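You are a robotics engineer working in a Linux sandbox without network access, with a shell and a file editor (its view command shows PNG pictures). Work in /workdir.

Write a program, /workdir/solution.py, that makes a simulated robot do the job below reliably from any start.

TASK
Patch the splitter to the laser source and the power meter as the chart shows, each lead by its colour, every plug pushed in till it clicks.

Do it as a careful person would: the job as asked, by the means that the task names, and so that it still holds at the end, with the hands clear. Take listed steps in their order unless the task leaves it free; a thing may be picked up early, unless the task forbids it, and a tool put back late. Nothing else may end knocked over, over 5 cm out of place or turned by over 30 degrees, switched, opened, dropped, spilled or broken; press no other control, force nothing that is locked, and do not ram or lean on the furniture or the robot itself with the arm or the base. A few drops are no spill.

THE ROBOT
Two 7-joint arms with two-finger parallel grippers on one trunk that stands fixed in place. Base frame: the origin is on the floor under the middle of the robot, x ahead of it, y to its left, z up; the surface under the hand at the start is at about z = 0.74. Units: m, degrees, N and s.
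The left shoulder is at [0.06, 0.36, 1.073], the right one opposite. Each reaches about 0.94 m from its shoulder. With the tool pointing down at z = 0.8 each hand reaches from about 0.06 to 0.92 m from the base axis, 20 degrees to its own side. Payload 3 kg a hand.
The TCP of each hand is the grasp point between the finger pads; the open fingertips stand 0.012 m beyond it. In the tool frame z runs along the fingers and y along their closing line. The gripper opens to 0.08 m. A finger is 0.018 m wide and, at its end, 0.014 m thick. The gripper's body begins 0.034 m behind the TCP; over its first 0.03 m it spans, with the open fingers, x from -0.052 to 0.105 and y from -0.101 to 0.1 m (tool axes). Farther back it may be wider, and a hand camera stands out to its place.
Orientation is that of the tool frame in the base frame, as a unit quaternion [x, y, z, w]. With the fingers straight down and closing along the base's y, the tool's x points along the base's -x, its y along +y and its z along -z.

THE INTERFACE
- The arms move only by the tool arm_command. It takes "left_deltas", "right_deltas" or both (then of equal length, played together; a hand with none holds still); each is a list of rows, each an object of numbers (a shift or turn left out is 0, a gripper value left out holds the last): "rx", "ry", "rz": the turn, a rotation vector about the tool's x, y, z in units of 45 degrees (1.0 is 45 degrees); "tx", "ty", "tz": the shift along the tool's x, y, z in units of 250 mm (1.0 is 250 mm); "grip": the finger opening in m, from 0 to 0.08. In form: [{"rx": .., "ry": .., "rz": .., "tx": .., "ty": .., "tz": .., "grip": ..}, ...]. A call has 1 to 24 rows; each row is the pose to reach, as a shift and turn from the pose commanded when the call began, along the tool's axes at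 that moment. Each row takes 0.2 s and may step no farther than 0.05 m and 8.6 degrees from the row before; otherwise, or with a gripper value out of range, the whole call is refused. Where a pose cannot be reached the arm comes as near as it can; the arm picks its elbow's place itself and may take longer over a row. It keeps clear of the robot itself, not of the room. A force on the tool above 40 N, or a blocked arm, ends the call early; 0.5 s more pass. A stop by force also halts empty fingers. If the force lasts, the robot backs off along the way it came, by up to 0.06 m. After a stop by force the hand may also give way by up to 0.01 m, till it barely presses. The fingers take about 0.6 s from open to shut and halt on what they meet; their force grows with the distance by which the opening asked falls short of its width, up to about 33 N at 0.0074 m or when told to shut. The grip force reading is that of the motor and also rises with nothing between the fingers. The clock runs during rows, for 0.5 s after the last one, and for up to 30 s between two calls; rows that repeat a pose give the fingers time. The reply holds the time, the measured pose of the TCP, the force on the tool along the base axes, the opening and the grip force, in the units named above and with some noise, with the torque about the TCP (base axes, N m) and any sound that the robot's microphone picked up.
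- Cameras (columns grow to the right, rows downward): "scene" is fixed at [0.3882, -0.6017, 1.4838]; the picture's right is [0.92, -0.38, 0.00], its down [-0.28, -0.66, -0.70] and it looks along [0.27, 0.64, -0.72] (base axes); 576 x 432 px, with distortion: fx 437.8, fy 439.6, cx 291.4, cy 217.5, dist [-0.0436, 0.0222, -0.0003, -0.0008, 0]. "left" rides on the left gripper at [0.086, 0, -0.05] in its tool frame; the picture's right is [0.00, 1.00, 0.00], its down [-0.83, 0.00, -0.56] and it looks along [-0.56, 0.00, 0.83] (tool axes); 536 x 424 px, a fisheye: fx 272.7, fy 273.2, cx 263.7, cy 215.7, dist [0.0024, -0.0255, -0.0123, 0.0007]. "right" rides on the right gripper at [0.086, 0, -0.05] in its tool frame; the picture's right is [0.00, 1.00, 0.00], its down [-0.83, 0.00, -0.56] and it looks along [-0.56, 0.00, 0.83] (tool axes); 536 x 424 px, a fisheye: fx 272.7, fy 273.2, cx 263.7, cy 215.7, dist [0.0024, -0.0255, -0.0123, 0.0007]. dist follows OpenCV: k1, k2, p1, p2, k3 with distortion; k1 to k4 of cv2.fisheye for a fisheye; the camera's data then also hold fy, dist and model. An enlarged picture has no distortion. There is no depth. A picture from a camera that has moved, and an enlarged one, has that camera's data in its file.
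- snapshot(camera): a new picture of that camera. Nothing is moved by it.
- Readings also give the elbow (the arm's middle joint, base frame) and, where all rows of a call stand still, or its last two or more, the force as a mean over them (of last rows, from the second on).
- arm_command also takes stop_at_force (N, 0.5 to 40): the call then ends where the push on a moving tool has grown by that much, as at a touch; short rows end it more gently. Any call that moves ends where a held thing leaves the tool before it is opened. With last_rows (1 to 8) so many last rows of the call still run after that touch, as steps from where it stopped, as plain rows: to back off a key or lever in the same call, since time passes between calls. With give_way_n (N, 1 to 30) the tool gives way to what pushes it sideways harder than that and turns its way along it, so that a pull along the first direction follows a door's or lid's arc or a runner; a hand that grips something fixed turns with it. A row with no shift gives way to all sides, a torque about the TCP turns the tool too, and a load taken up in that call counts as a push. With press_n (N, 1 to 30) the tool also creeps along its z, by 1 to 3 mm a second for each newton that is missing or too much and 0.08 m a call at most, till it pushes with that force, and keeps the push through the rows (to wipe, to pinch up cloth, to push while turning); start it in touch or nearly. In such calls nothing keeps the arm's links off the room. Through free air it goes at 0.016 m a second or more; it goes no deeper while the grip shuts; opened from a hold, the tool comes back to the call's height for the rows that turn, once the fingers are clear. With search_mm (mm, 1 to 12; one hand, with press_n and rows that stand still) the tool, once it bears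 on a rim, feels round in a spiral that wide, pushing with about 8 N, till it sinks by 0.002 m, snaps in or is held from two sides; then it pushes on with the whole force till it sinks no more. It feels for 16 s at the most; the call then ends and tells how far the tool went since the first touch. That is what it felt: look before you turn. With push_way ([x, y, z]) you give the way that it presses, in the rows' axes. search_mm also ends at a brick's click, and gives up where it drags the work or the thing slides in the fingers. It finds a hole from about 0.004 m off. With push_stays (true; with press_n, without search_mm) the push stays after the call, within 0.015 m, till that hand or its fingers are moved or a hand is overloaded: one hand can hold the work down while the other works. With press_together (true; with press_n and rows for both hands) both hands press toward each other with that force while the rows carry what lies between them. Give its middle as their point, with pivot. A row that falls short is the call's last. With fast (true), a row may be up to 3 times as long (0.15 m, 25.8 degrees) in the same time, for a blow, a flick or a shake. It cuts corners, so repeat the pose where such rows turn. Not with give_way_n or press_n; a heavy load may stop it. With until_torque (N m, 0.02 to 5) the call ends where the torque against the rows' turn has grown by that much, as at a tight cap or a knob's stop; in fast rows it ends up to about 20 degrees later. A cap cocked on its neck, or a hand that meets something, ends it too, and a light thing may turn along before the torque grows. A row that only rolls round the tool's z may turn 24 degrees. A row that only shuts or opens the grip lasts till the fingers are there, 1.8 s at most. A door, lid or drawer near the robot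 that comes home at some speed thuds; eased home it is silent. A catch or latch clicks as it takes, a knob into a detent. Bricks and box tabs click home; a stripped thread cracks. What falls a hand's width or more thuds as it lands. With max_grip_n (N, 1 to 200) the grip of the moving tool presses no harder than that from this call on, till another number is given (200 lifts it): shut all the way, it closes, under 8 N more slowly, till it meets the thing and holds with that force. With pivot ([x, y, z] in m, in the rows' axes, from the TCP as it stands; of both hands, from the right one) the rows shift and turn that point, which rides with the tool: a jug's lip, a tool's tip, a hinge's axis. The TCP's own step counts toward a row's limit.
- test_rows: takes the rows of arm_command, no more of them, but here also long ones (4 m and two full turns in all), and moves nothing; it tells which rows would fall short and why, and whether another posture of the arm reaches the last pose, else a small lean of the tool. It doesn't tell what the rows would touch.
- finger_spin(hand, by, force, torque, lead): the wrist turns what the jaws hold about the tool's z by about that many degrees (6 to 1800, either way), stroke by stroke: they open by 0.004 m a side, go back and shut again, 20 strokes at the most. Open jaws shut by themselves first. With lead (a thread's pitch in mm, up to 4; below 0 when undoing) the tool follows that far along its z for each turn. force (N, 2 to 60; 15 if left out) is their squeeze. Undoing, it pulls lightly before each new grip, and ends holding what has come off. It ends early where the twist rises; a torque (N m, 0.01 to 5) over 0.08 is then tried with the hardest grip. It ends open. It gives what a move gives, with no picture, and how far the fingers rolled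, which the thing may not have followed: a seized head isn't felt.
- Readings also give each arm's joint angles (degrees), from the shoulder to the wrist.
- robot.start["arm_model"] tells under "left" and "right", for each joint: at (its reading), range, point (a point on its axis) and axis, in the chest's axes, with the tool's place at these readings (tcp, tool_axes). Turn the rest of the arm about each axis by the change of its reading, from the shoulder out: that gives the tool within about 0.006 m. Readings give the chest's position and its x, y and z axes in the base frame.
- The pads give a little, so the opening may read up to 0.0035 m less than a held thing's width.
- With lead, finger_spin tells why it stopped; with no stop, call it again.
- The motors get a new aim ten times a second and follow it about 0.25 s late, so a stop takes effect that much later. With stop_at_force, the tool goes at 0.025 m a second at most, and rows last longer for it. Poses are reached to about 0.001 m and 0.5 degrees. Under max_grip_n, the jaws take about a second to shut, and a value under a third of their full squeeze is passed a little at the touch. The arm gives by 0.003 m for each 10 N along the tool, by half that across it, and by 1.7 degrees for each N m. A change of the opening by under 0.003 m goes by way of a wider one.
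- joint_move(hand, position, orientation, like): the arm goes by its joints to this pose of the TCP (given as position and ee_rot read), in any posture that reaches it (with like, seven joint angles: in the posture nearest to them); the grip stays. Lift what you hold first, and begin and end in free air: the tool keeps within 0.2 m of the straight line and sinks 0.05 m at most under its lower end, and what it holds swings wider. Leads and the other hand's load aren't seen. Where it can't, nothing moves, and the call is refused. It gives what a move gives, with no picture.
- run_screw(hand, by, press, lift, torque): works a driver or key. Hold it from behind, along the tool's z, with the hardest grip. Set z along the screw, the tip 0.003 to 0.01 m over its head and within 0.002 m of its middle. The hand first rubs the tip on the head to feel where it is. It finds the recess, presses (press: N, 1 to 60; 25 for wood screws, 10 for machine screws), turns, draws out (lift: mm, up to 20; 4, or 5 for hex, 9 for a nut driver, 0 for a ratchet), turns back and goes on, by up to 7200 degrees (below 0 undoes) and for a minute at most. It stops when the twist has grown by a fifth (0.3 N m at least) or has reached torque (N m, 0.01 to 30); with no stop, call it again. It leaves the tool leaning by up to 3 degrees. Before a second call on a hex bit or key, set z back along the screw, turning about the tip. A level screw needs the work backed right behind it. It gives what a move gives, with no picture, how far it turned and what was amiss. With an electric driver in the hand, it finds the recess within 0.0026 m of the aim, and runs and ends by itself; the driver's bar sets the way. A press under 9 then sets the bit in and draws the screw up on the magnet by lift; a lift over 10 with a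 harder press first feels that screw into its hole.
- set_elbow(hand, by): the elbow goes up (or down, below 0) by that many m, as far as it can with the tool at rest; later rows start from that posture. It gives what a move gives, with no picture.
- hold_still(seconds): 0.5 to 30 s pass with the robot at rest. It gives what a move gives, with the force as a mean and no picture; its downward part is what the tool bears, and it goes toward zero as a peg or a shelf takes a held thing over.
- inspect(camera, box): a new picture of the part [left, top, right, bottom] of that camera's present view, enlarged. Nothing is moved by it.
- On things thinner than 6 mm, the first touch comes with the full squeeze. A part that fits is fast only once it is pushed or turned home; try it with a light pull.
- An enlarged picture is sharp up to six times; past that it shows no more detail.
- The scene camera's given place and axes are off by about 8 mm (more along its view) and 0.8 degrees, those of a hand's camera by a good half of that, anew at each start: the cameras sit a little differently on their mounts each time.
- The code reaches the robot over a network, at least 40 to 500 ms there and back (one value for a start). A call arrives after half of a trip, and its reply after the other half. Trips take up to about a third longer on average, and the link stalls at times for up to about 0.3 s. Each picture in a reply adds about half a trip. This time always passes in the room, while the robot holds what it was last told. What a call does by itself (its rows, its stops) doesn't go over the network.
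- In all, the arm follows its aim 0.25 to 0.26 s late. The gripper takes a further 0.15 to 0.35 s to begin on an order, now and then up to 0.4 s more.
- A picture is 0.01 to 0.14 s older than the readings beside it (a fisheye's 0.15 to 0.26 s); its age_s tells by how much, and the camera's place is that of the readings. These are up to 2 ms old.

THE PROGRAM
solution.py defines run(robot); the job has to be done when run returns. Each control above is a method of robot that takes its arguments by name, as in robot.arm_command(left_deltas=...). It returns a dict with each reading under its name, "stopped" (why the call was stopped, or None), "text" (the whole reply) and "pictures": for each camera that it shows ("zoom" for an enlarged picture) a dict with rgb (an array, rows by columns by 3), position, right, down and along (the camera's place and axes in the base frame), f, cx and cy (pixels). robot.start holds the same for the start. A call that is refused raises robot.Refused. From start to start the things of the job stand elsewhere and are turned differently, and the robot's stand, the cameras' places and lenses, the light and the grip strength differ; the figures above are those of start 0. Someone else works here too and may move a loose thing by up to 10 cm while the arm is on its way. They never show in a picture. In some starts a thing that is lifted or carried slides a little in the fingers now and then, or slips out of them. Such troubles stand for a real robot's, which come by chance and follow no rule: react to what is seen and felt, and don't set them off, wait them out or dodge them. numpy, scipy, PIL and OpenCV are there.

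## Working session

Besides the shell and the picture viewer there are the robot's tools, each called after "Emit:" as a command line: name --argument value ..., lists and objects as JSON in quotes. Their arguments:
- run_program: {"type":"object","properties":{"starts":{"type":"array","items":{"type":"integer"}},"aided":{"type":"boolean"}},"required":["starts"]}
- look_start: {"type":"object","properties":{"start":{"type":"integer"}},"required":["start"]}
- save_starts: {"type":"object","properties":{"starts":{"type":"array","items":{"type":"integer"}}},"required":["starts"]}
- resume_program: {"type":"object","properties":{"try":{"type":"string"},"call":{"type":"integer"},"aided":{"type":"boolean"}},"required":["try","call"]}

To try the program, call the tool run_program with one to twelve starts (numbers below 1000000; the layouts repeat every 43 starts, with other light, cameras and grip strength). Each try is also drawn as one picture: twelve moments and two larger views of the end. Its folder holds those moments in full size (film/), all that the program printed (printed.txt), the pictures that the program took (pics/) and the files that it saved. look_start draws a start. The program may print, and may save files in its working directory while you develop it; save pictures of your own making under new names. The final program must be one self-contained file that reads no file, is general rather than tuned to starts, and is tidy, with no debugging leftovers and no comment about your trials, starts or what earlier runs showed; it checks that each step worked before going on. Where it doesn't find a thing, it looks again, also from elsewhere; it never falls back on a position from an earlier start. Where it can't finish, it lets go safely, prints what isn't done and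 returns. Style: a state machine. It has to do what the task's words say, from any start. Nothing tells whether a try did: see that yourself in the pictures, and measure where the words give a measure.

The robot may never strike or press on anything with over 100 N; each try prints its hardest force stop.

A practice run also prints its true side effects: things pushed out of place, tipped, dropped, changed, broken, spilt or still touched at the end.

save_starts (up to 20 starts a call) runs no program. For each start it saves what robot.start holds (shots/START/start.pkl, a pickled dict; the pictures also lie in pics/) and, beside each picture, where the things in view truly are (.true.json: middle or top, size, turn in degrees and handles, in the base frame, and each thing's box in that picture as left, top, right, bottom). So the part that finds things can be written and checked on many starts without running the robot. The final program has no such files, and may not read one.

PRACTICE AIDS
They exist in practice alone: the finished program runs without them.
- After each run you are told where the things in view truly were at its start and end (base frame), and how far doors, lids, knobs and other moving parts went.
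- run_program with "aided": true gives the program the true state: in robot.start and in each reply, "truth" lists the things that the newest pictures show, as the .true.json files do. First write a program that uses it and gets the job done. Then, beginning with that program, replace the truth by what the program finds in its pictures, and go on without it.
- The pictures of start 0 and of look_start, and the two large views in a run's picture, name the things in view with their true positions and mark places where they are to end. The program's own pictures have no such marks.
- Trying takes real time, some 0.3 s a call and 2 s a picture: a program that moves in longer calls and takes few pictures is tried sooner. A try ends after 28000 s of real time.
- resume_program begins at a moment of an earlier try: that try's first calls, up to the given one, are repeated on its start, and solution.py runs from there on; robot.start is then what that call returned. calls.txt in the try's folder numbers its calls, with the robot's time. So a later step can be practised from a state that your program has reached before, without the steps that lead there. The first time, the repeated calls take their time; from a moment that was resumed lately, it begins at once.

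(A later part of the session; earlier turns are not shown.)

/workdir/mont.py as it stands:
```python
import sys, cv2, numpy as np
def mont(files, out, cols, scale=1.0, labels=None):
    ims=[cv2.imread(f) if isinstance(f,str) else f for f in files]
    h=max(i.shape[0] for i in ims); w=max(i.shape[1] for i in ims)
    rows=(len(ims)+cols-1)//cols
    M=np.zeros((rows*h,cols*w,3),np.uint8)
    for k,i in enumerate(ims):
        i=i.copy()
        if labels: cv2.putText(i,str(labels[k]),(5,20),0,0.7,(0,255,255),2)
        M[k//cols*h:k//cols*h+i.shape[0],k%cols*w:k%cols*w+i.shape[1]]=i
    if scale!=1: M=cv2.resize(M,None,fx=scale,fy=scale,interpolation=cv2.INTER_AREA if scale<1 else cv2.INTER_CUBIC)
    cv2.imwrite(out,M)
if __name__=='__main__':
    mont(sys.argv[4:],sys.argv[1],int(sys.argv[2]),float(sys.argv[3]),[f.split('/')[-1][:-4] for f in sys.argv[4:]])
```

```bash
cd /workdir && sed -n 1,420p src/h_job.py
```

```text
# --------------------------------------------------------------------------- the job

class State(Enum):
    FIND_BOXES = auto()
    CALIBRATE = auto()
    READ_CHART = auto()
    SURVEY = auto()
    DRAW_BACK = auto()
    CHOOSE = auto()
    PICK = auto()
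    LAY_DOWN = auto()
    CARRY = auto()
    ALIGN = auto()
    PUSH = auto()
    RELEASE = auto()
    CHECK = auto()
    RECOVER = auto()
    PARK = auto()
    DONE = auto()


@dataclass
class Task:
    """One plug on its way to one socket. If another hand must insert it, it is handed on via the bench."""
    plug: Plug
    box: Box
    label: str
    grip: Grip
    hand: str
    inserter: str
    misses: int = 0


class Job:
    """The state machine: each state is a method that gives the next state, or raises Trouble."""

    def __init__(self, robot):
        self.rig = Rig(robot)
        self.boxes = make_boxes()
        self.labels, self.chart = {}, {}
        self.views, self.plugs = [], []
        self.task = None
        self.held = None  # the plug between the fingers, and the tool's pose when it was there
        self.tries, self.draws, self.tried_grips = Counter(), Counter(), []
        self.lanes = {}
        self.vanished = []  # sightings that a closer look did not bear out
        self.stalls = 0
        self.unconfirmed = []

    def run(self):
        state = State.FIND_BOXES
        while state is not State.DONE:
            try:
                state = getattr(self, state.name.lower())()
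            except (Trouble, self.rig.robot.Refused) as trouble:
                print(f"{state.name}: {trouble}")
                self.stalls += 1
                state = State.DONE if state is State.PARK else State.RECOVER
        self.report()

    # ----------------------------------------------------------------------- helpers

    def bench(self, hand):
        return self.rig.arms[hand].camera.socket_z - SOCKET_HEIGHT

    def box_of(self, label):
        return next(box for box in self.boxes.values() if label in box.offsets)

    def open_labels(self):
        return [label for box in self.boxes.values() for label in box.empty()]

    def rest_pose(self, hand):
        return np.array([0.55, 0.42 * SIDE[hand], 0.99]), tool_axes(0, 0)

    def raise_hands(self):
        """Bring the fingertips over the tops of the boxes."""
        low = {hand: [(arm.position - arm.axes[:, 2] * (0.88 - arm.position[2]), arm.axes)]
               for hand, arm in self.rig.arms.items() if arm.position[2] < 0.865}
        if low:
            self.rig.move(low, step=0.02)

    def locate_boxes(self, views):
        """Bring the boxes' poses up to date, each from the nearest view that shows it."""
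        sockets = {id(view): find_sockets(view, view.camera.socket_z) for view in views}
        for box in self.boxes.values():
            for view in sorted(views, key=lambda view: np.linalg.norm(view.project(box.middle) - view.size / 2)):
                if box.locate(view, sockets[id(view)]):
                    break

    def measure_box(self, hand, box):
        """Refine a box's pose from close by; give the view, or None if no empty socket showed in it."""
        self.rig.move({hand: [self.rig.view_pose(hand, box.middle, 0.23, 32, 0, tool_axes(0, TILT))]})
        view = self.rig.look(hand, box.front(0.05))
        fits = box.measure(view, view.camera.socket_z, (35 if len(box.offsets) == 1 else 18) * MM)
        box.adjust(fits)
        return view if fits else None

    def held_plug(self):
        plug, pose = self.held
        return plug.carried(pose, self.rig.arms[self.task.hand].pose())

    def measure_held(self):
        """Look at the plug between the fingers; it may have slid in them."""
        arm, guess = self.rig.arms[self.task.hand], self.held_plug()
        if arm.gap < 4 * MM:
            raise Trouble("the plug has left the fingers")
        span = guess.centre + lattice([-0.033, 0.032], [-0.012, 0.012], [-0.009, 0.009]) @ guess.axes().T
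        plug = fit_held_plug(self.rig.look(arm.name, span), guess)
        if plug is None:
            raise Trouble(f"no {guess.colour} plug is seen between the fingers")
        self.held = plug, arm.pose()
        return plug

    def check_hold(self):
        """The plug must lie level enough, and deep enough in the fingers, to be pushed home."""
        plug, (position, axes) = self.measure_held(), self.rig.arms[self.task.hand].pose()
        tilt = np.degrees(np.arcsin(axes[:, 2] @ plug.axes()[:, 0]))
        if not 14 < tilt < 29 or (position - plug.centre) @ plug.axes()[:, 2] > 13.5 * MM:
            raise Trouble(f"the {plug.colour} plug lies badly in the fingers")

    def pose_at_socket(self, back, left=0.0, up=0.0):
        """The tool's pose for the plug's tip to stand so far from the socket's mouth, pointing at it."""
        box, pose = self.task.box, self.rig.arms[self.task.hand].pose()
        tip = box.socket(self.task.label) + frame(box.yaw) @ [-back, left, up]
        return self.held_plug().tool_pose_for(pose, tip, box.yaw, 0.0)

    # ----------------------------------------------------------------------- getting ready

    def find_boxes(self):
        """Sweep along the back of the bench till all three fronts are found."""
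        self.boxes, self.labels = make_boxes(), {}
        back = 0.04 * (self.stalls % 3)
        self.rig.move({hand: [(np.array([0.56 - back, y, 0.98 + back]), tool_axes(0, TILT))]
                       for hand, y in zip(HANDS, (0.14, -0.22))})
        z = BENCH_Z + SOCKET_HEIGHT
        for hand, y in (("left", 0.02), ("right", -0.24), ("left", 0.24), ("right", -0.08), ("right", -0.4)):
            missing = [box for box in self.boxes.values() if box.middle is None]
            if missing:
                view = self.rig.look(hand, lattice([0.72, 0.84], [y - 0.2, y + 0.2], [z]))
                sockets = find_sockets(view, z)
                for box in missing:
                    box.locate(view, sockets)
        if any(box.middle is None for box in self.boxes.values()):
            raise Trouble("not all three instruments are seen")
        return State.CALIBRATE

    def calibrate(self):
        """Each hand looks at a row of sockets from six poses, which shows how its camera is mounted."""
        own = {"left": self.boxes["splitter"], "right": self.boxes["meter"]}
        views = {hand: [] for hand in HANDS}
        for distance, elevation, bearing, *lean in (
                (0.21, 45, 0, 0, 0, 0), (0.21, 38, -20, -40, 10, 0), (0.22, 38, 0, 0, 10, 22),
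                (0.21, 38, 20, 40, 10, 0), (0.25, 26, 0, 0, 30, -22), (0.22, 28, 0, 0, 20, 0)):
            self.rig.move({hand: [self.rig.view_pose(hand, box.middle + [0, 0.03 * SIDE[hand], 0], distance,
                                                     elevation, bearing, tool_axes(*lean))]
                           for hand, box in own.items()})
            for hand, box in own.items():
                views[hand].append(self.rig.look(hand, box.front(0.04)))
        for hand, box in own.items():
            if fit_mount(self.rig.arms[hand].camera, views[hand], box) > 0.35 * MM:
                raise Trouble(f"the {hand} camera's views of the {box.name} don't agree")
            self.labels.update({label: socket_label(views[hand][-1], box, label) for label in box.offsets})
        return State.READ_CHART

    def read_chart(self):
        """The left hand takes a close look at the source while the right one reads the chart."""
        source, y = self.boxes["source"], self.boxes["splitter"].middle[1] - 0.04
        back = 0.04 * (self.stalls % 3)
        self.rig.move({"left": [(np.array([0.68, source.middle[1], 0.9]), tool_axes(0, TILT))],
                       "right": [(np.array([0.58 - back, y - 0.08, 0.98]), tool_axes(0, 55))]})
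        view = self.measure_box("left", source)
        if view is None:
            raise Trouble("the source's socket is not seen")
        self.labels.update({label: socket_label(view, source, label) for label in source.offsets})
        view = self.rig.look("right", lattice([WALL_X], [y - 0.27 - back, y + 0.27 + back], [0.85, 1.15]))
        self.chart = all(self.labels.values()) and read_chart(view, self.labels)
        if not self.chart:
            raise Trouble("the chart can't be read")
        self.stalls = 0
        return State.SURVEY

    # ----------------------------------------------------------------------- one plug

    def survey(self):
        """Look the bench over from above; after a stall, from farther back or farther out."""
        if not self.open_labels():
            return State.CHECK
        back, out = ((0.0, 0.0), (0.1, 0.0), (0.0, 0.12), (-0.08, -0.04))[self.stalls % 4]
        self.raise_hands()
        middles = {hand: SIDE[hand] * (0.22 + out) - 0.04 for hand in HANDS}
        self.rig.travel({hand: (np.array([0.556 - back, y, 1.02]), tool_axes(0, 0)) for hand, y in middles.items()},
                        grip=dict.fromkeys(HANDS, 0.018))
        self.views = [
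            self.rig.look(hand, lattice([0.43 - back, 0.83], y + way * np.array([-0.04, 0.27]), [BENCH_Z]))
            for hand, y in middles.items() for way in (-1, 1)]
        self.locate_boxes(self.views)
        plugs = [plug for view in self.views
                 for plug in find_plugs(view, view.camera.socket_z - SOCKET_HEIGHT + 6 * MM)
                 if not self.is_plugged_in(plug)]
        self.plugs = distinct(plugs)
        return State.DRAW_BACK if self.leads_in_the_way() else State.CHOOSE

    def waiting_x(self):
        return np.mean([box.middle[0] for box in self.boxes.values()]) - WAITING_DISTANCE

    def free_leads(self):
        """The plugs seen of each lead that is in no socket yet, by colour."""
        begun = {colour for box in self.boxes.values() for colour in box.plugged.values()}
        leads = {colour: [plug for plug in self.plugs if plug.colour == colour and plug.score > 0.55][:2]
                 for colour in LEAD_HUES if colour not in begun}
        return {colour: ends for colour, ends in leads.items() if ends}

    def leads_in_the_way(self):
        return [ends for colour, ends in self.free_leads().items()
                if max(plug.centre[0] for plug in ends) > self.waiting_x() + 0.04 and self.draws[colour] < 3]

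    def draw_back(self):
        """Pinch a free lead at the far end of its loop and draw it back into a lane of its own."""
        rig = self.rig
        ends = min(self.leads_in_the_way(), key=lambda ends: loop_end(ends)[0] + self.draws[ends[0].colour])
        colour, far = ends[0].colour, loop_end(ends)
        self.draws[colour] += 1
        if colour not in self.lanes:
            leads = sorted(self.free_leads().values(), key=lambda ends: middle_of(ends)[1])
            ys = np.arange(len(leads)) * (LOOP_WIDTH + 0.02)
            ys += np.mean([middle_of(ends)[1] for ends in leads]) - ys.mean()
            self.lanes = {ends[0].colour: y for ends, y in zip(leads, ys)}
        hand, idle = HANDS if far[1] + self.lanes[colour] > -0.04 else HANDS[::-1]
        arm, bench = rig.arms[hand], self.bench(hand)
        centre = (far + middle_of(ends)) / 2
        rig.move({hand: [rig.view_pose(hand, centre, 0.28, 72, 0, tool_axes(0, -10))], idle: [self.rest_pose(idle)]})
        view = rig.look(hand, centre + lattice([-0.14, 0.14], [-0.11, 0.11], [0]))
        ends = [plug for plug in find_plugs(view, bench + PLUG_HEIGHT)
                if plug.colour == colour and not self.is_plugged_in(plug)][:2]
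        if not ends:
            raise Trouble(f"the {colour} lead is no longer where it was")
        middle = middle_of(ends)
        grips = plan_grips(ends[0], places_on_loop(ends[0], middle), self.boxes.values(), bench, 0, self.tried_grips)
        grip = self.reachable_grip(hand, grips)
        if grip is None:
            raise Trouble(f"the {colour} lead can't be taken by its loop")
        self.tried_grips.append(grip)
        self.task = Task(ends[0], None, None, grip, hand, hand)
        self.grasp()
        self.held = None
        reach = middle - grip.point
        turn = np.clip(-np.degrees(np.arctan2(reach[1], reach[0])), *(np.array(HAND_YAWS) - grip.yaw))
        goal = replace(grip, yaw=grip.yaw + turn,
                       point=np.array([self.waiting_x() - np.linalg.norm(reach), self.lanes[colour], 0]))
        position, axes = goal.pose(bench)
        rig.go(hand, (arm.measured_position + [-0.02, 0, 0.28], arm.measured_axes), step=0.02)
        peek(rig)
        rig.go(hand, (position + [0.265, 0, 0.28], axes), step=0.02)
        peek(rig)
        rig.go(hand, *[(position + [x, 0, z], axes) for x, z in ((0.185, 0.225), (0.075, 0.13), (0, 0.008))], step=0.02)
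        rig.set_fingers(hand, 0.018)
        rig.go(hand, (position + 0.04 * UP, axes), (position + [0.14, 0, 0.12], axes))
        return State.SURVEY

    def is_plugged_in(self, plug):
        """Whether this sighting is of a plug in a socket, or of a blue part of a box."""
        raised = plug.view.at_height(plug.view.project(plug.at(NOSE_END)), plug.view.camera.socket_z + PLUG_TOP)
        for box in self.boxes.values():
            for label in box.offsets:
                ahead, left, _ = (raised - box.socket(label)) @ frame(box.yaw)
                length = 0.045 if box.plugged.get(label) == plug.colour else 0.015
                if abs(left) < 0.015 and -length < ahead < 0.015:
                    return True
        return any(box.encloses(plug.centre[None], 0) for box in self.boxes.values())

    def order_cost(self, plug, label):
        """Take what is surely seen, finish a lead once begun, go from the middle out, and cross no ends."""
        ends = [end for end, colour in self.chart.items() if colour == plug.colour and end != label]
        y, goal = plug.centre[1], self.box_of(label).socket(label)[1]
        cost = 4 * abs(y + 0.1) + 0.8 * self.tries[label] + 7 * ramp(plug.score, 0.7, 0.5)
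        cost += 5 * sum(np.linalg.norm(plug.centre - old.centre) < 0.015 for old in self.vanished)
        if ends[0] not in self.open_labels():
            return cost - 2.5
        for other in self.plugs:
            if other.colour == plug.colour and other is not plug and other.score > 0.6:
                way = np.sign(y - other.centre[1])
                cost += 4 * (way * (goal - self.box_of(ends[0]).socket(ends[0])[1]) < 0)
                cost += 2 * (way * (goal - other.centre[1]) < 0.04) + 2 * abs(goal - y)
        return cost

    def choose(self):
        """Take the cheapest pair of plug and socket, and a hand that reaches them."""
        labels = [label for label in self.open_labels() if self.tries[label] < TRIES_PER_SOCKET]
        if not labels:
            return State.CHECK
        options = []
        for plug in self.plugs:
            for label in labels:
                grips = self.grips_for(plug, label, BENCH_Z) if self.chart[label] == plug.colour else []
                if grips:
                    options.append((grips[0].cost + self.order_cost(plug, label), plug, label, grips))
        for _, plug, label, grips in sorted(options, key=lambda option: option[0]):
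            box = self.box_of(label)
            near_first = sorted(HANDS, key=lambda hand: -SIDE[hand] * (box.socket(label) + plug.centre)[1])
            inserters = [hand for hand in near_first if self.reaches_socket(hand, box, label)]
            for hand in sorted(near_first, key=lambda hand: hand not in inserters) if inserters else ():
                grip = self.reachable_grip(hand, grips)
                if grip:
                    self.task = Task(plug, box, label, grip, hand, hand if hand in inserters else inserters[0])
                    return State.PICK
        raise Trouble("no plug for the empty sockets is seen where a hand can take it")

    def grips_for(self, plug, label, bench):
        boxes = self.boxes.values()
        foremost = foremost_hold(self.box_of(label), label, boxes)
        return plan_grips(plug, places_to_hold(plug), boxes, bench, foremost, self.tried_grips)

    def reaches_socket(self, hand, box, label):
        return self.rig.reaches(hand, [pushing_pose(box, label, along) for along in (-0.08, -0.03, 0.01)])

    def reachable_grip(self, hand, grips):
        tested = []
        for grip in grips:
            if len(tested) < 4 and all(abs(grip.yaw - yaw) > 15 for yaw in tested):
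                tested.append(grip.yaw)
                if self.rig.reaches(hand, [grip.pose(BENCH_Z, back) for back in (0.12, -0.005)]):
                    return grip
        return None

    def pick(self):
        """Look at the plug from close by, go down round it till the fingertips touch, and shut them."""
        task, rig = self.task, self.rig
        hand, arm, bench = task.hand, rig.arms[task.hand], self.bench(task.hand)
        self.tries[task.label] += 1
        idle = next(other for other in HANDS if other != hand)
        eye = rig.view_pose(hand, task.plug.centre, 0.21, 90 - TILT, task.grip.yaw, tool_axes(task.grip.yaw, -10))
        rig.move({hand: [eye], idle: [self.rest_pose(idle)]})
        for reach in (0.07, 0.18):
            task.plug = plug = self.sight_plug(reach)
            grips = self.grips_for(plug, task.label, bench)
            if grips and grips[0].cost < 5:
                break
        task.grip = grip = self.reachable_grip(hand, grips)
        if grip is None:
            raise Trouble(f"the {plug.colour} plug can't be taken where it lies")
        self.tried_grips.append(grip)
        self.grasp()
        if grip.along < BOOT_END:
            return State.LAY_DOWN
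        rig.go(hand, (arm.measured_position + 3 * MM * UP - heading(self.held[0].yaw)[0] * cover_ahead(plug, grip.along),
                      arm.measured_axes), step=0.01)
        square = 7.4 * MM < arm.gap < 9.4 * MM
        return State.CARRY if grip.fit_to_insert and square and hand == task.inserter else State.LAY_DOWN

    def sight_plug(self, reach):
        """Find the chosen plug again in a view that reaches so far back along its cable."""
        task = self.task
        span = lattice([-reach, 0.05], [-0.75 * reach, 0.75 * reach], [0])
        view = self.rig.look(task.hand, task.plug.centre + span @ task.plug.axes().T)
        plugs = [plug for plug in find_plugs(view, self.bench(task.hand) + PLUG_HEIGHT)
                 if plug.colour == task.plug.colour and not self.is_plugged_in(plug)
                 and np.linalg.norm(plug.centre - task.plug.centre) < 0.025]
        if not plugs:
            self.vanished.append(task.plug)
            raise Trouble(f"the {task.plug.colour} plug is no longer where it was")
        return max(plugs, key=lambda plug: plug.score)

    def grasp(self):
        task, rig = self.task, self.rig
        hand, plug, grip, arm, bench = task.hand, task.plug, task.grip, rig.arms[task.hand], self.bench(task.hand)
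        rig.move({hand: [grip.pose(bench, 0.115)]}, step=0.02, grip={hand: grip.opening})
        rig.go(hand, grip.pose(bench, 0.016), step=0.01, stop_at_force=8)
        rig.touch_down(hand, grip.pose(bench))
        rig.set_fingers(hand, 0.0)
        if arm.gap < (0.5 * MM if grip.along < BOOT_END else 3 * MM):
            raise Trouble(f"the fingers missed the {plug.colour} lead")
        yaw = plug.yaw + wrap(2 * (grip.yaw - plug.yaw)) / 2
        centre = arm.measured_position - heading(yaw)[0] * ((arm.measured_position - plug.centre) @ plug.axes()[:, 0])
        centre[2] = bench + PLUG_TOP
        self.held = Plug(plug.colour, centre, yaw), arm.pose()

    def lay_down(self):
        """Put the plug where it can be taken well; a lead held by its cable is drawn away from the boxes."""
        task, rig = self.task, self.rig
        hand, arm, bench = task.hand, rig.arms[task.hand], self.bench(task.hand)
        if task.grip.along < BOOT_END:
            away = -heading(task.plug.yaw)[0] - [1.0, 0.0, 0.0]
            away *= 0.08 / max(np.linalg.norm(away), 1.0)
            rig.shift(hand, away + 2 * MM * UP, step=0.01, stop_at_force=6)
        else:
            plug, (position, axes) = self.held_plug(), arm.pose()
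            grip_yaw = np.degrees(np.arctan2(-axes[0, 1], axes[1, 1]))
            turn = np.clip(np.clip(wrap(plug.yaw), -15, 15) - wrap(plug.yaw), *(np.array(HAND_YAWS) - grip_yaw))
            anchors = [box.socket(label) for box in self.boxes.values()
                       for label, colour in box.plugged.items() if colour == plug.colour]
            goal_y = plug.centre[1] if hand == task.inserter else 0.02 * SIDE[task.inserter]
            places = free_places(plug, self.views, self.boxes.values(), anchors[0] if anchors else None, goal_y)
            for place in places[:200:10]:
                grip = replace(task.grip, yaw=grip_yaw + turn, point=place + heading(plug.yaw + turn)[0] * task.grip.along)
                if rig.reaches(hand, [grip.pose(bench)]) and rig.reaches(task.inserter, [grip.pose(bench)]):
                    break
            else:
                raise Trouble("no place to lay the plug is in reach")
            low, low_axes = grip.pose(bench)
            high = bench + 0.1
            rig.go(hand, (np.array([*position[:2], high]), axes), (np.array([*low[:2], high]), low_axes), step=0.02)
            rig.go(hand, (low + 0.018 * UP, low_axes), step=0.01, stop_at_force=8)
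            rig.touch_down(hand, (low, low_axes))
        self.let_go()
        return State.SURVEY

    def let_go(self):
        self.rig.set_fingers(self.task.hand, 0.018)
        self.held = None
        self.raise_hands()

    def carry(self):
        """Bring the plug in front of its socket, high enough to see the row of sockets under it."""
        task, rig = self.task, self.rig
        arm = rig.arms[task.hand]
        goal = self.pose_at_socket(0.06, up=0.052)
        rig.go(task.hand, (np.array([*arm.measured_position[:2], goal[0][2]]), arm.measured_axes), step=0.015)
        self.check_hold()
```

```bash
cd /workdir && sed -n 420,560p src/h_job.py
```

```text
        self.check_hold()
        goal = self.pose_at_socket(0.06, up=0.052)
        start = arm.measured_position
        line = start + np.linspace(0, 1, 12)[:, None] * (goal[0] - start)
        bow = 0.0
        while any(box.encloses(line - [bow, 0, 0] - 0.015 * UP, 0.035) for box in self.boxes.values()):
            bow += 0.01
        turned = [(start - [bow, 0, 0], arm.measured_axes), (goal[0] - [bow, 0, 0], goal[1])] if bow else []
        rig.go(task.hand, *turned, goal, step=0.02)
        for margin in (0.05, 0.15):
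            view = rig.look(task.hand, task.box.front(margin))
            if task.box.locate(view, find_sockets(view, view.camera.socket_z)):
                return State.ALIGN
        raise Trouble(f"the {task.box.name} is not seen where it was")

    def sight_socket(self):
        """Measure the socket from close by, past the plug's cable on one side or the other."""
        task, box = self.task, self.task.box
        for left in (0.02, -0.02, 0.0):
            self.rig.go(task.hand, self.pose_at_socket(0.018, left * SIDE[task.hand], 0.036), step=0.015)
            span = box.socket(task.label) + lattice([0], [-0.035, 0.035], [-0.015, 0.015]) @ frame(box.yaw).T
            view = self.rig.look(task.hand, span)
            socket = box.measure(view, view.camera.socket_z, 12 * MM).get(task.label)
            if socket:
                if len(box.empty()) == 1 or abs(socket.yaw - box.yaw) > 2:
                    box.yaw = socket.yaw
                box.middle = box.middle + socket.centre - box.socket(task.label)
                return
        raise Trouble(f"socket {task.label} is not seen")

    def align(self):
        """Close in on the socket's mouth, correcting by sight after every step."""
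        task, box = self.task, self.task.box
        self.sight_socket()
        self.check_hold()
        aim = np.array([0.0, 0.3 * MM])
        self.rig.go(task.hand, self.pose_at_socket(0.012, *aim), step=0.01, stop_at_force=6)
        for count in range(7):
            miss = (self.measure_held().at(TIP) - box.socket(task.label)) @ frame(box.yaw)
            if miss[0] > -6.5 * MM and np.abs(miss[1:] - aim).max() < (0.5 + 0.1 * count) * MM:
                return State.PUSH
            self.rig.go(task.hand, self.pose_at_socket(max(5 - count, 3) * MM, *aim), step=0.004)
        raise Trouble(f"the plug can't be lined up with socket {task.label}")

    def depth(self):
        box = self.task.box
        return (self.held_plug().at(TIP) - box.socket(self.task.label)) @ heading(box.yaw)[0]

    def push(self):
        """Feel the nose into the mouth, then push on in short steps till the latch clicks."""
        task, rig = self.task, self.rig
        arm, ahead, clicks = rig.arms[task.hand], heading(task.box.yaw)[0], rig.clicks
        rig.shift(task.hand, ahead * (6 * MM - self.depth()), step=0.001, stop_at_force=5)
        while (rig.clicks == clicks and 2.5 * MM < self.depth() < 0.02 and -arm.force @ ahead < 11
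               and arm.gap > 4 * MM):
            rig.shift(task.hand, ahead * 2 * MM)
        if rig.clicks == clicks and arm.gap > 4 * MM:
            rig.feel_in(task.hand, ahead)
        if rig.clicks > clicks:
            return State.RELEASE
        depth = self.depth()
        print(f"PUSH: no click at socket {task.label}, {depth / MM:.0f} mm past its mouth")
        rig.shift(task.hand, -ahead * (depth + 0.018), step=0.004, stop_at_force=15)
        task.misses += 1
        if task.misses > 1:
            raise Trouble(f"the plug doesn't go into socket {task.label}")
        return State.CARRY

    def release(self):
        """Let go, and see that the plug stays home."""
        task, box = self.task, self.task.box
        self.let_go()
        box.plugged[task.label] = task.plug.colour
        self.stalls = 0
        self.confirm(task.hand, box, [task.label])
        return State.SURVEY

    def confirm(self, hand, box, labels):
        """Look at plugged sockets, again from the sides if need be; give those that are not seen right."""
        for bearing in (0, 20, -20):
            target = np.mean([box.socket(label) for label in labels], axis=0)
            self.rig.move({hand: [self.rig.view_pose(hand, target, 0.22, 42, box.yaw + bearing, tool_axes(box.yaw, 5))]})
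            span = [box.socket(label) + lattice([-0.035, 0.01], [-0.035, 0.035], [0]) for label in labels]
            view = self.rig.look(hand, np.vstack(span))
            labels = [label for label in labels if not is_seated(view, box, label, box.plugged[label])]
            if not labels:
                break
        else:
            sockets = find_sockets(view, view.camera.socket_z)
            for label in replace(box, plugged={}).match(sockets, 12 * MM):
                if label in labels:
                    print(f"socket {label} is empty again")
                    del box.plugged[label]
        return [label for label in labels if label in box.plugged]

    # ----------------------------------------------------------------------- ending

    def check(self):
        """Go over every plugged socket once more."""
        self.raise_hands()
        before, self.unconfirmed = len(self.open_labels()), []
        for box in self.boxes.values():
            hand, idle = HANDS if box.middle[1] > -0.04 else HANDS[::-1]
            if box.plugged:
                self.rig.move({idle: [self.rest_pose(idle)]})
                self.unconfirmed += self.confirm(hand, box, list(box.plugged))
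        return State.SURVEY if len(self.open_labels()) > before else State.PARK

    def recover(self):
        """Put down what is held, get clear, and begin again from a look at the bench."""
        if self.held and self.rig.arms[self.task.hand].gap > 3 * MM and self.stalls < 9:
            return State.LAY_DOWN
        if self.task:
            self.let_go()
        if self.stalls >= 9:
            return State.PARK
        return State.SURVEY if self.chart else State.FIND_BOXES

    def park(self):
        self.raise_hands()
        self.rig.move({hand: [self.rest_pose(hand)] for hand in HANDS})
        return State.DONE

    def report(self):
        if self.open_labels():
            print("Not done: no plug in socket", ", ".join(self.open_labels()))
        if self.unconfirmed:
            print("Clicked, but not seen to be home: socket", ", ".join(self.unconfirmed))
        if not self.open_labels() and not self.unconfirmed:
            print("All five leads are patched; every plug clicked and is seen to be home.")


def run(robot):
    Job(robot).run()
```

```bash
cd /workdir && cat src/d_plugs.py && sed -n 1,140p src/c_sockets.py
```

```text
# --------------------------------------------------------------------------- plugs on the bench

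@dataclass
class Plug:
    """A plug's pose, the view in which it was seen and how surely."""
    colour: str
    centre: np.ndarray
    yaw: float
    pitch: float = 0.0
    view: View = None
    score: float = 0.0

    def axes(self):
        return frame(self.yaw, self.pitch)

    def at(self, along):
        return self.centre + self.axes()[:, 0] * along

    def carried(self, before, after):
        """The plug's pose once the tool that holds it has gone from one pose to another."""
        turn = after[1] @ before[1].T
        x, y, z = turn @ self.axes()[:, 0]
        return replace(self, centre=after[0] + turn @ (self.centre - before[0]),
                       yaw=np.degrees(np.arctan2(y, x)), pitch=np.degrees(np.arcsin(z)))

    def tool_pose_for(self, pose, tip, yaw, pitch):
        """Where the tool, now at this pose, has to go for the plug's tip and axes to be as given."""
        turn = frame(yaw, pitch) @ self.axes().T
        return tip + turn @ (pose[0] - self.at(TIP)), turn @ pose[1]


def plug_likeness(view, centres, yaws, colours):
    """How much a plug of each colour is seen at each pose: (colour, centre, yaw)."""
    turns = np.array([frame(yaw).T for yaw in yaws])

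    def share(name, along, across):
        spots = lattice(along, across, [0]) * MM @ turns
        return view.sample(view.paint[name], centres[:, None, None] + spots).mean(-1)

    front = share("front", [7.5, 12, 17, 22, 27], [-3, 0, 3])
    spill = (share("front", [3, 32], [-3, 0, 3]) + share("front", [9, 17, 26], [-7, 7])) / 2
    scores = []
    for colour in colours:
        body = (share(colour, [-6, -1, 3.5], [-3, 0, 3])
                + share(colour, [-11, -16, -21, -26], [-1.2, 1.2])) / 2
        beside = share(colour, [-12, -19, -26], [-6.5, 6.5])
        scores.append(np.minimum(front, 1.3 * body) * 0.6 + body * 0.4 - 0.35 * spill - 0.2 * beside)
    return np.array(scores)


def best_pose(scores, centres, yaws, margin):
    """The mean of the poses that score within the margin of the best one."""
    weights = np.maximum(scores - scores.max() + margin, 0)
    return weights.sum(1) @ centres / weights.sum(), weights.sum(0) @ yaws / weights.sum()


def find_plugs(view, z):
    """The plugs that lie with their axes at the height z."""
    count, labels, stats, _ = cv2.connectedComponentsWithStats((view.paint["front"] > 0.6).astype(np.uint8))
    yaws, colours = np.arange(-180.0, 180.0, 10.0), list(LEAD_HUES)
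    lead = (TIP + GRIP_END) / 2
    plugs = []
    for label in range(1, count):
        points = view.at_height(np.argwhere(labels == label)[:, ::-1], z)
        middle = points.mean(0)
        area = stats[label, cv2.CC_STAT_AREA] / (view.pixels_per_m(middle) * MM) ** 2
        if not 40 < area < 1500 or np.linalg.norm(middle - view.position) > 0.6:
            continue
        fronts = np.unique(np.round(points / (2.5 * MM)), axis=0) * 2.5 * MM * [1, 1, 0] + UP * z
        scores = np.concatenate(
            [plug_likeness(view, fronts - heading(yaw)[0] * lead, [yaw], colours) for yaw in yaws], 2)
        while scores.max() > 0.3:
            colour, spot, turn = np.unravel_index(scores.argmax(), scores.shape)
            centre = fronts[spot] - heading(yaws[turn])[0] * lead
            plug = refine_plug(view, Plug(colours[colour], centre, yaws[turn]))
            local = np.abs((fronts - plug.at(lead)) @ frame(plug.yaw))
            scores[:, (local[:, 0] < 16 * MM) & (local[:, 1] < 7 * MM)] = 0
            scores[:, spot] = 0
            plugs.append(plug)
    return distinct([plug for plug in plugs if plug.score > 0.45])


def refine_plug(view, plug):
    for reach, turn in ((3 * MM, 9.0), (1.5 * MM, 4.0)):
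        steps = np.linspace(-1, 1, 7)
        centres = plug.centre + lattice(steps * reach, steps * reach, [0])
        yaws = plug.yaw + steps * turn
        scores = plug_likeness(view, centres, yaws, [plug.colour])[0]
        centre, yaw = best_pose(scores, centres, yaws, 0.04)
        plug = Plug(plug.colour, centre, wrap(yaw), 0.0, view, scores.max())
    return plug


def distinct(plugs):
    """Keep the best of the sightings that show the same plug."""
    kept = []
    for plug in sorted(plugs, key=lambda plug: -plug.score):
        apart = [np.abs((plug.at(NOSE_END) - other.at(NOSE_END)) @ frame(other.yaw)) for other in kept]
        if all(along > 15 * MM or across > 7 * MM for along, across, _ in apart):
            kept.append(plug)
    return kept


def middle_of(ends):
    return np.mean([plug.centre for plug in ends], axis=0)


def loop_end(ends):
    """Where the far end of a free lead's loop is to be expected."""
    return np.mean([plug.at(-LOOP_LENGTH) for plug in ends], axis=0)


def trace_cable(plug, length):
    """Follow the cable back from the boot, also under others: a point every 10 mm, and the yaw toward the plug."""
    view, bends, steps = plug.view, np.linspace(-30, 30, 15), np.arange(2, 11, 2)[:, None] * MM
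    own = cv2.GaussianBlur(view.paint[plug.colour], (0, 0), view.pixels_per_m(plug.centre) * MM)
    paths = [(0.0, [(plug.at(BOOT_END) - UP * 4 * MM, plug.yaw, 1.0)])]
    for _ in range(round(length / (10 * MM))):
        longer = []
        for score, path in paths:
            point, yaw, _ = path[-1]
            runs = point - np.array([heading(yaw + bend)[0] for bend in bends])[:, None] * steps
            shares = view.sample(own, runs).mean(1)
            gains = shares + 0.25 * np.minimum(clutter(view, runs, (plug.colour,)), 1).mean(1) - (bends / 70) ** 2
            longer += [(score + gain, path + [(run[-1], yaw + bend, share)])
                       for gain, run, bend, share in zip(gains, runs, bends, shares)]
        paths = sorted(longer, key=lambda entry: -entry[0])[:25]
    path = paths[0][1]
    while path[-1][2] < 0.35:
        path.pop()
    return [(point, yaw) for point, yaw, _ in path[1:]]


def clutter(view, points, ignore=()):
    """How surely a cable or plug is seen at each point; the colours to ignore don't count."""
    return sum(view.sample(image, points) for name, image in view.paint.items() if name not in ignore)


def is_seated(view, box, label, colour):
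    """Whether a plug of this colour is seen in the socket, with its whole nose inside."""
    shifts = lattice(np.arange(-14, 14.1), np.arange(-10, 10.1), [0]) * MM

    def share(image, back, left, up):
        points = shifts[:, None] + lattice(back, left, up) * MM
        return view.sample(image, box.socket(label) + points @ frame(box.yaw).T).mean(1)

    top = [PLUG_TOP / MM]
    flange = share(view.blue, [0], [-9, 9], [-4.5, 0, 4.5]) - share(view.blue, [0], [-15, 15], [0])
    flange -= share(view.blue, [1], [-9, 9], [-10, 11])
    grip = share(view.paint["front"], [-4, -7, -10], [-2, 2], top)
    body = share(view.paint[colour], [-15.5, -19, -23], [-2, 2], top)
    return np.min([flange / 0.7, grip, body], axis=0).max() > 0.6


# --------------------------------------------------------------------------- the plug in the hand

def boot_radius(along):
    return np.interp(along, [BOOT_END, BODY_END], BOOT_RADII)


def front_glow(view):
    """The brightness of the blue parts, 1 at the brightest: that is the plug's front, sheen or not."""
    rgb = cv2.GaussianBlur(view.rgb, (0, 0), 1.5)
    glow = rgb[..., 1] * np.minimum(view.paint["front"] + view.paint["blue"], 1.0)
    return glow / max(np.percentile(glow, 99.7), 40.0)


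def held_likeness(view, glow, plug, shifts, pitches):
    """How well the plug's top and boot show with it shifted along its axes: (shift, pitch)."""
    turns = np.array([frame(plug.yaw, plug.pitch + pitch).T for pitch in pitches])
    centres = (plug.centre + shifts @ plug.axes().T)[:, None, None]

    def share(image, along, across, up):
        return view.sample(image, centres + lattice(along, across, up) * MM @ turns).mean(-1)

    top, own = [PLUG_TOP / MM], view.paint[plug.colour]
    front = share(glow, [7.5, 11, 15, 22, 26.5], [-3, 0, 3], top)
    spill = share(glow, [0, 3.5, 31, 35], [-2, 2], top)
    boot = share(own, [-18, -21, -24, -27], [-1.8, 1.8], [0])
    beside = share(own, [-27.5], [-2.9, 2.9], [0])
    return 0.7 * (front - 0.7 * spill) + 0.3 * (boot - 0.5 * beside)


def held_outline():
    """The edges that show between and behind the fingers.

    Each has a point whose colour lies on its inner side, its own points, a tangent and a normal.
    """
    x, y, z = np.eye(3)
    across = np.linspace(-2.5, 2.5, 9) * MM
    nose, grip = (x * along * MM + z * PLUG_TOP for along in (23.5, 11.0))
    entries = [(nose, lattice([TIP - 0.5 * MM], across, [PLUG_TOP]), y, x),
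               (grip, lattice([GRIP_END], across, [PLUG_TOP]), y, -x)]
    for way in (-1, 1):
        side = lattice(np.linspace(8, 25, 7) * MM, [way * 4.2 * MM], [PLUG_TOP - 0.4 * MM])
        boot = np.array([[s, way * boot_radius(s), 0] for s in np.linspace(-27.5, -21, 7) * MM])
        entries += [(grip, side, x, way * y),
                    (boot[3] * [1, 0.7, 0], boot, (boot[-1] - boot[0]) / (6.5 * MM), way * y)]
    return entries


def fit_held_plug(view, guess):
    """Measure the plug between the fingers, near the guessed pose; None if it isn't seen there."""
    plug, glow = guess, front_glow(view)
    for shifts, pitches in (
            (lattice([0], np.arange(-3, 3.1), np.arange(-6, 6.1, 0.5)), np.arange(-20, 20.1, 2.0)),
            (lattice([0], np.linspace(-1, 1, 5), np.linspace(-1, 1, 9)), np.linspace(-3, 3, 7))):
        scores = held_likeness(view, glow, plug, shifts * MM, pitches)
        shift, pitch = best_pose(scores, shifts * MM, pitches, 0.02)
        plug = replace(plug, centre=plug.centre + plug.axes() @ shift, pitch=plug.pitch + pitch,
                       view=view, score=scores.max())
    if plug.score < 0.45:
        return None
    rgb = cv2.GaussianBlur(view.rgb, (0, 0), 1.0)
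    outline = [(-np.linalg.norm(rgb - view.sample(rgb, plug.centre + plug.axes() @ inner), axis=-1), *edge)
               for inner, *edge in held_outline()]

    def posed(values):
        return replace(plug, centre=plug.centre + plug.axes() @ values[:3], yaw=plug.yaw + values[3],
                       pitch=plug.pitch + values[4])

    def edges_of(values):
        trial = posed(values)
        axes = trial.axes().T
        return [(image, trial.centre + points @ axes, np.tile(tangent @ axes, (len(points), 1)),
                 np.tile(outward @ axes, (len(points), 1)))
                for image, points, tangent, outward in outline]

    spread = np.array([0.3 * MM, 2 * MM, 2 * MM, 1.5, 3.0])
    values, shares = fit_edges(view, edges_of, np.zeros(5), spread, (9, 4), 5, 7)
    return posed(values) if min(shares[:2]) > 0.5 else None


# --------------------------------------------------------------------------- sockets and boxes

@dataclass
class Socket:
    """An empty socket as seen in one view; its yaw is known only after a fit."""
    centre: np.ndarray
    face: str
    yaw: float = None


def blueness(rgb):
    """0 for grey, teal and the warm colours, 1 for the blue of flanges and plugs."""
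    rgb = cv2.GaussianBlur(rgb, (0, 0), 0.7)
    return ramp((rgb[..., 2] - rgb[..., :2].max(-1)) / (rgb[..., 2] + 25), 0.12, 0.42)


def face_colour(view, centre):
    """Name the colour of the front round a socket; None if this is a gap between two flanges."""
    face, flange, mouth = (
        np.median(view.sample(view.rgb, centre + MM * spots), axis=0)
        for spots in (lattice([1.5], [-19, -16, -13, 13, 16, 19], [-10, 0, 10]),
                      lattice([0], [-9, 9], [-2, 0, 2]), lattice([0], [-2, 0, 2], [0, 2])))
    if face[1] - face[0] > 0.3 * face[1] + 3:
        name = "teal"
    else:
        name = "white" if face.mean() > 0.5 * flange[2] else "black"
    return name if name == "black" or mouth[1] < 0.7 * face[1] else None


def find_sockets(view, z):
    """The empty sockets at the height z: two blue wings round a mouth, and no blue about them."""
    stride = int(np.clip(view.f / 400, 1, 4))
    columns, rows = (np.arange(0, size, stride) for size in view.size)
    points = view.at_height(lattice(rows, columns)[:, ::-1], z).reshape(len(rows), -1, 3)
    near = np.linalg.norm(points - view.position, axis=-1) < 0.7

    def blue_at(left, up):
        return view.sample(view.blue, points + np.array([0, left, up]) * MM)

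    wings = [(blue_at(y, -2.5) + blue_at(y, 2.5)) / 2 for y in (-8.8, 8.8)]
    mouth = (blue_at(-2.5, 0) + blue_at(2.5, 0)) / 2
    about = np.mean([blue_at(*spot) for spot in ((-17, 0), (17, 0), (-9, 13), (9, 13),
                                                 (-9, -13), (9, -13))], axis=0)
    score = (np.minimum(*wings) - 0.6 * mouth - 1.5 * about) * near
    count, labels = cv2.connectedComponents((score > 0.25).astype(np.uint8))
    sockets = []
    for label in range(1, count):
        weights = score[labels == label] - 0.25
        if weights.max() > 0.12:
            centre = np.average(points[labels == label], axis=0, weights=weights)
            sockets.append(Socket(centre, face_colour(view, centre)))
    return [socket for socket in sockets if socket.face]


def socket_outline(size, inside, eye):
    """Points, tangents and blue-to-plain normals along the mouth's or the flange's edges, seen from the eye."""
    points, tangents, outwards = [], [], []
    for across, way in itertools.product((1, 2), (-1, 1)):
        tangent, outward = np.eye(3)[3 - across], np.eye(3)[across] * way
        middle = outward * size[across - 1]
        middle[0] = 0.0 if inside else FLANGE_DEPTHS[0 if (eye - middle) @ outward > 0 else 1]
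        for share in np.linspace(-0.75, 0.75, 12):
            points.append(middle + tangent * share * size[2 - across])
            tangents.append(tangent)
            outwards.append(-outward if inside else outward)
    return np.array(points), np.array(tangents), np.array(outwards)


def fit_socket(view, socket, yaw, height_spread=0.3 * MM):
    """Refine a socket on the edges of its mouth and flange in a close view; None if they aren't there."""
    image = view.rgb[..., 2] - view.rgb[..., 1]
    eye = (view.position - socket.centre) @ frame(yaw)
    outlines = (socket_outline(MOUTH, True, eye), socket_outline(FLANGE, False, eye))

    def edges_of(values):
        axes = frame(values[3]).T
        return [(image, values[:3] + p @ axes, t @ axes, o @ axes) for p, t, o in outlines]

    scale = view.pixels_per_m(socket.centre) * MM
    spread = np.array([20 * MM, 20 * MM, height_spread, 10.0])
    reaches = (max(3, 2.5 * scale), max(2, scale), 2)
    values, shares = fit_edges(view, edges_of, [*socket.centre, yaw], spread, reaches, 4, 1.5)
    if shares[0] < 0.6 or shares[1] < 0.5:
        return None
    return Socket(values[:3], socket.face, values[3])


@dataclass
class Box:
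    """An instrument: its front's colour, its size, and its sockets' places left of the middle."""
    name: str
    face: str
    width: float
    height: float
    offsets: dict
    depth: float = 0.13
    middle: np.ndarray = None
    yaw: float = 0.0
    plugged: dict = field(default_factory=dict)

    def socket(self, label):
        return self.middle + heading(self.yaw)[1] * self.offsets[label]

    def empty(self):
        return [label for label in self.offsets if label not in self.plugged]

    def front(self, margin):
        """The corners of the strip that holds the sockets."""
        offsets = self.offsets.values()
        strip = lattice([0], [min(offsets) - margin, max(offsets) + margin], [-0.02, 0.03])
        return self.middle + strip @ frame(self.yaw).T

    def encloses(self, points, margin):
        """Whether any point lies within the margin of the box or of a plug in it."""
        back, left, up = ((points - self.middle) @ frame(self.yaw)).T
        inside = ((np.abs(back - self.depth / 2 - 2 * MM) < self.depth / 2 + margin)
                  & (np.abs(left) < self.width / 2 + margin)
                  & (up < self.height - SOCKET_HEIGHT + margin))
        for label in self.plugged:
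            inside |= ((np.abs(back + 25 * MM) < 25 * MM + margin) & (up < PLUG_TOP + margin)
                       & (np.abs(left - self.offsets[label]) < 5 * MM + margin))
        return inside.any()

    def likeness(self, view, middle, yaw):
        """The share of the flanges and plugs seen at this pose, less any flange beyond the row's ends."""
        def share(image, offset, back, left, up):
            points = middle + (lattice(back, left, up) * MM + [0, offset, 0]) @ frame(yaw).T
            return min(view.sample(image, points).mean() / 0.7, 1.0) if view.shows(points).all() else None

        total = 0.0
        for label, offset in self.offsets.items():
            shares = [share(view.blue, offset, [0], [way * 9], [0, 3]) for way in (-1, 1)]
            if label in self.plugged:
                shares += [share(view.paint[self.plugged[label]], offset, [-17, -23], [0], [3])] * 2
            total += np.mean([0.5 if part is None else part for part in shares])
        for offset in (min(self.offsets.values()) - 0.04, max(self.offsets.values()) + 0.04):
            total -= share(view.blue, offset, [0], [-9, 9], [2]) or 0.0
        return total / len(self.offsets)
```

```bash
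cd /workdir && cat rep.py seq.py top.py ed.py resume.py q24.py q7.py q10.py; ls runs | tail -30
```

```text
"""rep.py run [v]: compact account of a run"""
from off import *
def r1(x,k=1000,n=1): return ','.join(f'{v*k:.{n}f}' for v in np.ravel(x))
def account(run,verbose=False):
    L,N=load(run); line=''
    for n in N:
        k=n['kind']
        if k=='plugs': line+=f"\n[{n['call']}] {len(n['plugs'])}p "
        if k=='task':
            p,g=n['plug'],n['grip']; line+=f"{p['colour']}({r1(p['centre'][:2],n=0)},{p['yaw']:.0f})->{n['label']} {n['hand'][0]}{n['inserter'][0]} s{g['along']*1000:.0f} y{g['yaw']:.0f} t{g['tilt']:.0f} c{g['cost']:.1f} gap{n['gap']*1000:.1f} @{n['call']} {n['next'][:3]} "
        if k=='held':
            last=n
            if verbose: line+=f"\n     @{n['call']} rel {r1(n['rel'])} miss {r1(n['miss'])} dy {n['dyaw']:.1f} p {n['plug']['pitch']:.1f} tilt {n['tilt']:.0f} sc {n['plug']['score']:.2f} "
        if k=='push': line+=f"| aim {r1(last['miss'])} {n['next'][:3]}@{n['call']} d{n['depth']*1000:.0f} F{r1(n['force'],1,0)} "
        pass
        if k=='trouble': line+=f"!!{n['name']}@{n['call']}: {n['text']} "
        if k=='confirm' and n['left']: line+=f"unconfirmed{n['left']} "
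    print(run,line)
if __name__=='__main__':
    for run in sys.argv[1:]:
        if run!='v': account(run,'v' in sys.argv)
"""seq.py run...: the close views of draw_back, top-down"""
from top import *
ims=[];labs=[]
for run in sys.argv[1:]:
    S=surveys(run); L,N,C,B=state_at(run,S[0][0])
    for c in S[:6]: ims.append(topdown(L,C,c,X=(0.3,0.8),Y=(-0.52,0.3),res=0.0025)); labs.append(f'{run[9:]}@{c[-1]}')
mont(ims,'tmp/top.png',6,1.0,labs)
"""top.py run [calls...]: top-down mosaics of the surveys"""
from off import *
def topdown(L,C,calls,X=(0.22,0.86),Y=(-0.6,0.45),res=0.002,z=0.743):
    xs=np.arange(X[1],X[0],-res); ys=np.arange(Y[1],Y[0],-res)
    P=lattice(xs,ys,[z]).reshape(len(xs),len(ys),3); out=np.zeros((len(xs),len(ys),3),np.float32); best=np.full(P.shape[:2],9.0)
    for i in calls:
        v=view(L,C,i); d=np.linalg.norm((P-v.position)[...,:2],axis=-1); ok=v.shows(P)&(d<best)&(((P-v.position)@v.axes[:,2])>0)
        im=v.sample(cv2.GaussianBlur(v.rgb,(0,0),1),P); ok&=im.max(-1)>0; out[ok]=im[ok]; best[ok]=d[ok]
    im=bgr(out)
    for x in np.arange(0.3,0.85,0.1): cv2.line(im,(0,int((X[1]-x)/res)),(8,int((X[1]-x)/res)),(255,255,255))
    for y in np.arange(-0.6,0.5,0.1): cv2.line(im,(int((Y[1]-y)/res),im.shape[0]-(16 if abs(y)<1e-6 else 8)),(int((Y[1]-y)/res),im.shape[0]),(255,255,255))
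    return im
def surveys(run):
    L,N=load(run); out=[]
    st=[n for n in N if n['kind']=='state']
    for a,b in zip(st,st[1:]):
        if a['name']=='survey':
            c=looks(L,a['call']+1,b['call'])
            if c: out.append(c)
    return out
if __name__=='__main__':
    ims=[];labs=[];jobs=[]
    for a in sys.argv[1:]:
        if '_' in a: jobs.append([a])
        else: jobs[-1].append(int(a))
    for run,*want in jobs:
        S=surveys(run); L,N,C,B=state_at(run,S[0][0])
        if want: S=[next(c for c in S if c[-1]>=w) for w in want]
        for c in S[:12]: ims.append(topdown(L,C,c)); labs.append(f'{run[9:]}@{c[-1]}')
    mont(ims,'tmp/top.png',3,1.0,labs)
def sub(f,a,b):
    f='/workdir/src/'+f if not f.startswith('/') else f
    s=open(f).read(); assert s.count(a)==1,(f,a,s.count(a)); open(f,'w').write(s.replace(a,b))
def between(f,a,b,new):
    f='/workdir/src/'+f
    s=open(f).read(); i=s.index(a); j=s.index(b,i) if b else len(s); open(f,'w').write(s[:i]+new+s[j:])


def _resume(robot,run,call):
    import types
    L,N=_pk.load(open(f'/workdir/runs/{run}/log.pkl','rb'))
    st=dict(L[0][2]); st['pictures']={c:{**p,'rgb':cv2.imdecode(np.frombuffer(p['rgb'],np.uint8),1)} for c,p in st['pictures'].items()}
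    robot.start=st; job=Job(robot); rig=job.rig
    r=[x[2] for x in L[:call+1] if 'left_position' in x[2]][-1]; rig.take(r); rig.clicks=0
    for a in rig.arms.values(): a.position,a.axes=a.pose()
    N=[n for n in N if n['call']<=call]; s=[n for n in N if n['kind']=='state'][-1]
    for n,(m,y,p) in s['boxes'].items(): b=job.boxes[n]; b.middle,b.yaw,b.plugged=m,y,dict(p)
    for h,(e,z) in s['cams'].items(): rig.arms[h].camera.error,rig.arms[h].camera.socket_z=e,z
    job.chart={'4':'red','D':'red','2':'orange','B':'orange','OUT':'yellow','IN':'yellow','3':'green','C':'green','1':'blue','A':'blue'}
    P=lambda d:Plug(d['colour'],d['centre'],d['yaw'],d['pitch'])
    if s['name'] in('carry','align','push'):
        t=[n for n in N if n['kind']=='task'][-1]; job.task=Task(P(t['plug']),job.box_of(t['label']),t['label'],Grip(**t['grip']),t['hand'],t['inserter'])
        h=[n for n in N if n['kind']=='held'][-1]; r=[x[2] for x in L[:h['call']+1] if 'left_position' in x[2]][-1]
        job.held=P(h['plug']),(np.array(r[t['hand']+'_position']),Rotation.from_quat(r[t['hand']+'_ee_rot']).as_matrix())
    return job,State[s['name'].upper()]
from off import *
run=sys.argv[1]; L,N=load(run)
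for i in range(int(sys.argv[2]),int(sys.argv[3])):
    n,k,r=L[i]
    if n in('arm_command','joint_move'):
        s=f'{i} {n[:5]} '
        for h in HANDS:
            if h+'_deltas' in k or k.get('hand')==h:
                A=Rotation.from_quat(r[h+'_ee_rot']).as_matrix(); y=np.degrees(np.arctan2(-A[0,1],A[1,1]))
                s+=f"{h[0]}{len(k.get(h+'_deltas',[]))} {np.round(np.array(r[h+'_position'])*1000).astype(int)} y{y:.0f} J{np.round(r[h+'_joint angles']).astype(int)} "
        print(s,(r.get('stopped') or '')[:60], 'SHORT' if 'short' in r['text'] else '')
from off import *
for run in sys.argv[1:]:
    L,N=load(run); last=None
    for i,(n,k,r) in enumerate(L):
        s=r.get('stops so far')
        if s!=last and s: print(run,i,n,s,(r['stopped'] or '')[:90],{a:b for a,b in k.items() if 'deltas' not in a}, r['left_position'],r['right_position']); last=s
from off import *
ims=[];labs=[]
for a in sys.argv[2:]:
    if '_' in a: run=a; L,N=load(run); C=cams(L); continue
    i=int(a)
    while L[i][0]!='inspect': i+=1
    im=bgr(view(L,C,i)); s=480/max(im.shape[:2]); ims.append(cv2.resize(im,None,fx=s,fy=s,interpolation=cv2.INTER_AREA)); labs.append(f'{run[9:]}@{i}')
mont(ims,'tmp/q10.png',int(sys.argv[1]),1.0,labs)
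016_start0
016_start18
016_start25
017_start45
017_start49
017_start50
017_start52
017_start54
017_start55
017_start56
017_start57
017_start59
017_start60
017_start62
017_start63
018_start49
018_start50
018_start52
018_start54
018_start55
018_start59
018_start60
018_start62
019_start49
019_start50
019_start52
019_start54
019_start59
019_start60
019_start62
```

```bash
cd /workdir && cat off.py | head -70; python3 seq.py 019_start50 019_start54 019_start60 019_start62
```

```text
import glob, pickle, time, types, sys
for _f in sorted(glob.glob('/workdir/src/*.py')): exec(compile(open(_f).read(),_f,'exec'))
from mont import mont
np.set_printoptions(suppress=True,linewidth=200)
def load(run):
    L,N=pickle.load(open(f'/workdir/runs/{run}/log.pkl','rb'))
    return L,N
def pic(p):
    q=dict(p); q['rgb']=cv2.imdecode(np.frombuffer(p['rgb'],np.uint8),1); return q
def cams(L): return {h:Camera(pic(L[0][2]['pictures'][h])) for h in HANDS}
def views(L,C=None):
    C=C or cams(L); out=[]
    for i,(n,k,r) in enumerate(L):
        if n=='inspect':
            v=View(pic(r['pictures']['zoom']),C[k['camera']]); v.hand=k['camera']; v.call=i; v.truth=r.get('truth'); out.append(v)
    return out
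def bgr(v): return np.clip(v.rgb if hasattr(v,'rgb') else v,0,255).astype(np.uint8)[...,::-1].copy()
def state_at(run,call):
    L,N=load(run); C=cams(L); s=[n for n in N if n['kind']=='state' and n['call']<=call][-1]; B=make_boxes()
    for n,(m,y,p) in s['boxes'].items(): b=B[n]; b.middle,b.yaw,b.plugged=m,y,dict(p)
    for h,(e,z) in s['cams'].items(): C[h].error,C[h].socket_z=e,z
    return L,N,C,B
def view(L,C,i):
    n,k,r=L[i]; v=View(pic(r['pictures']['zoom']),C[k['camera']]); v.hand=k['camera']; v.call=i; v.truth=r.get('truth'); return v
def looks(L,a,b): return [i for i in range(a,min(b+1,len(L))) if L[i][0]=='inspect']
```

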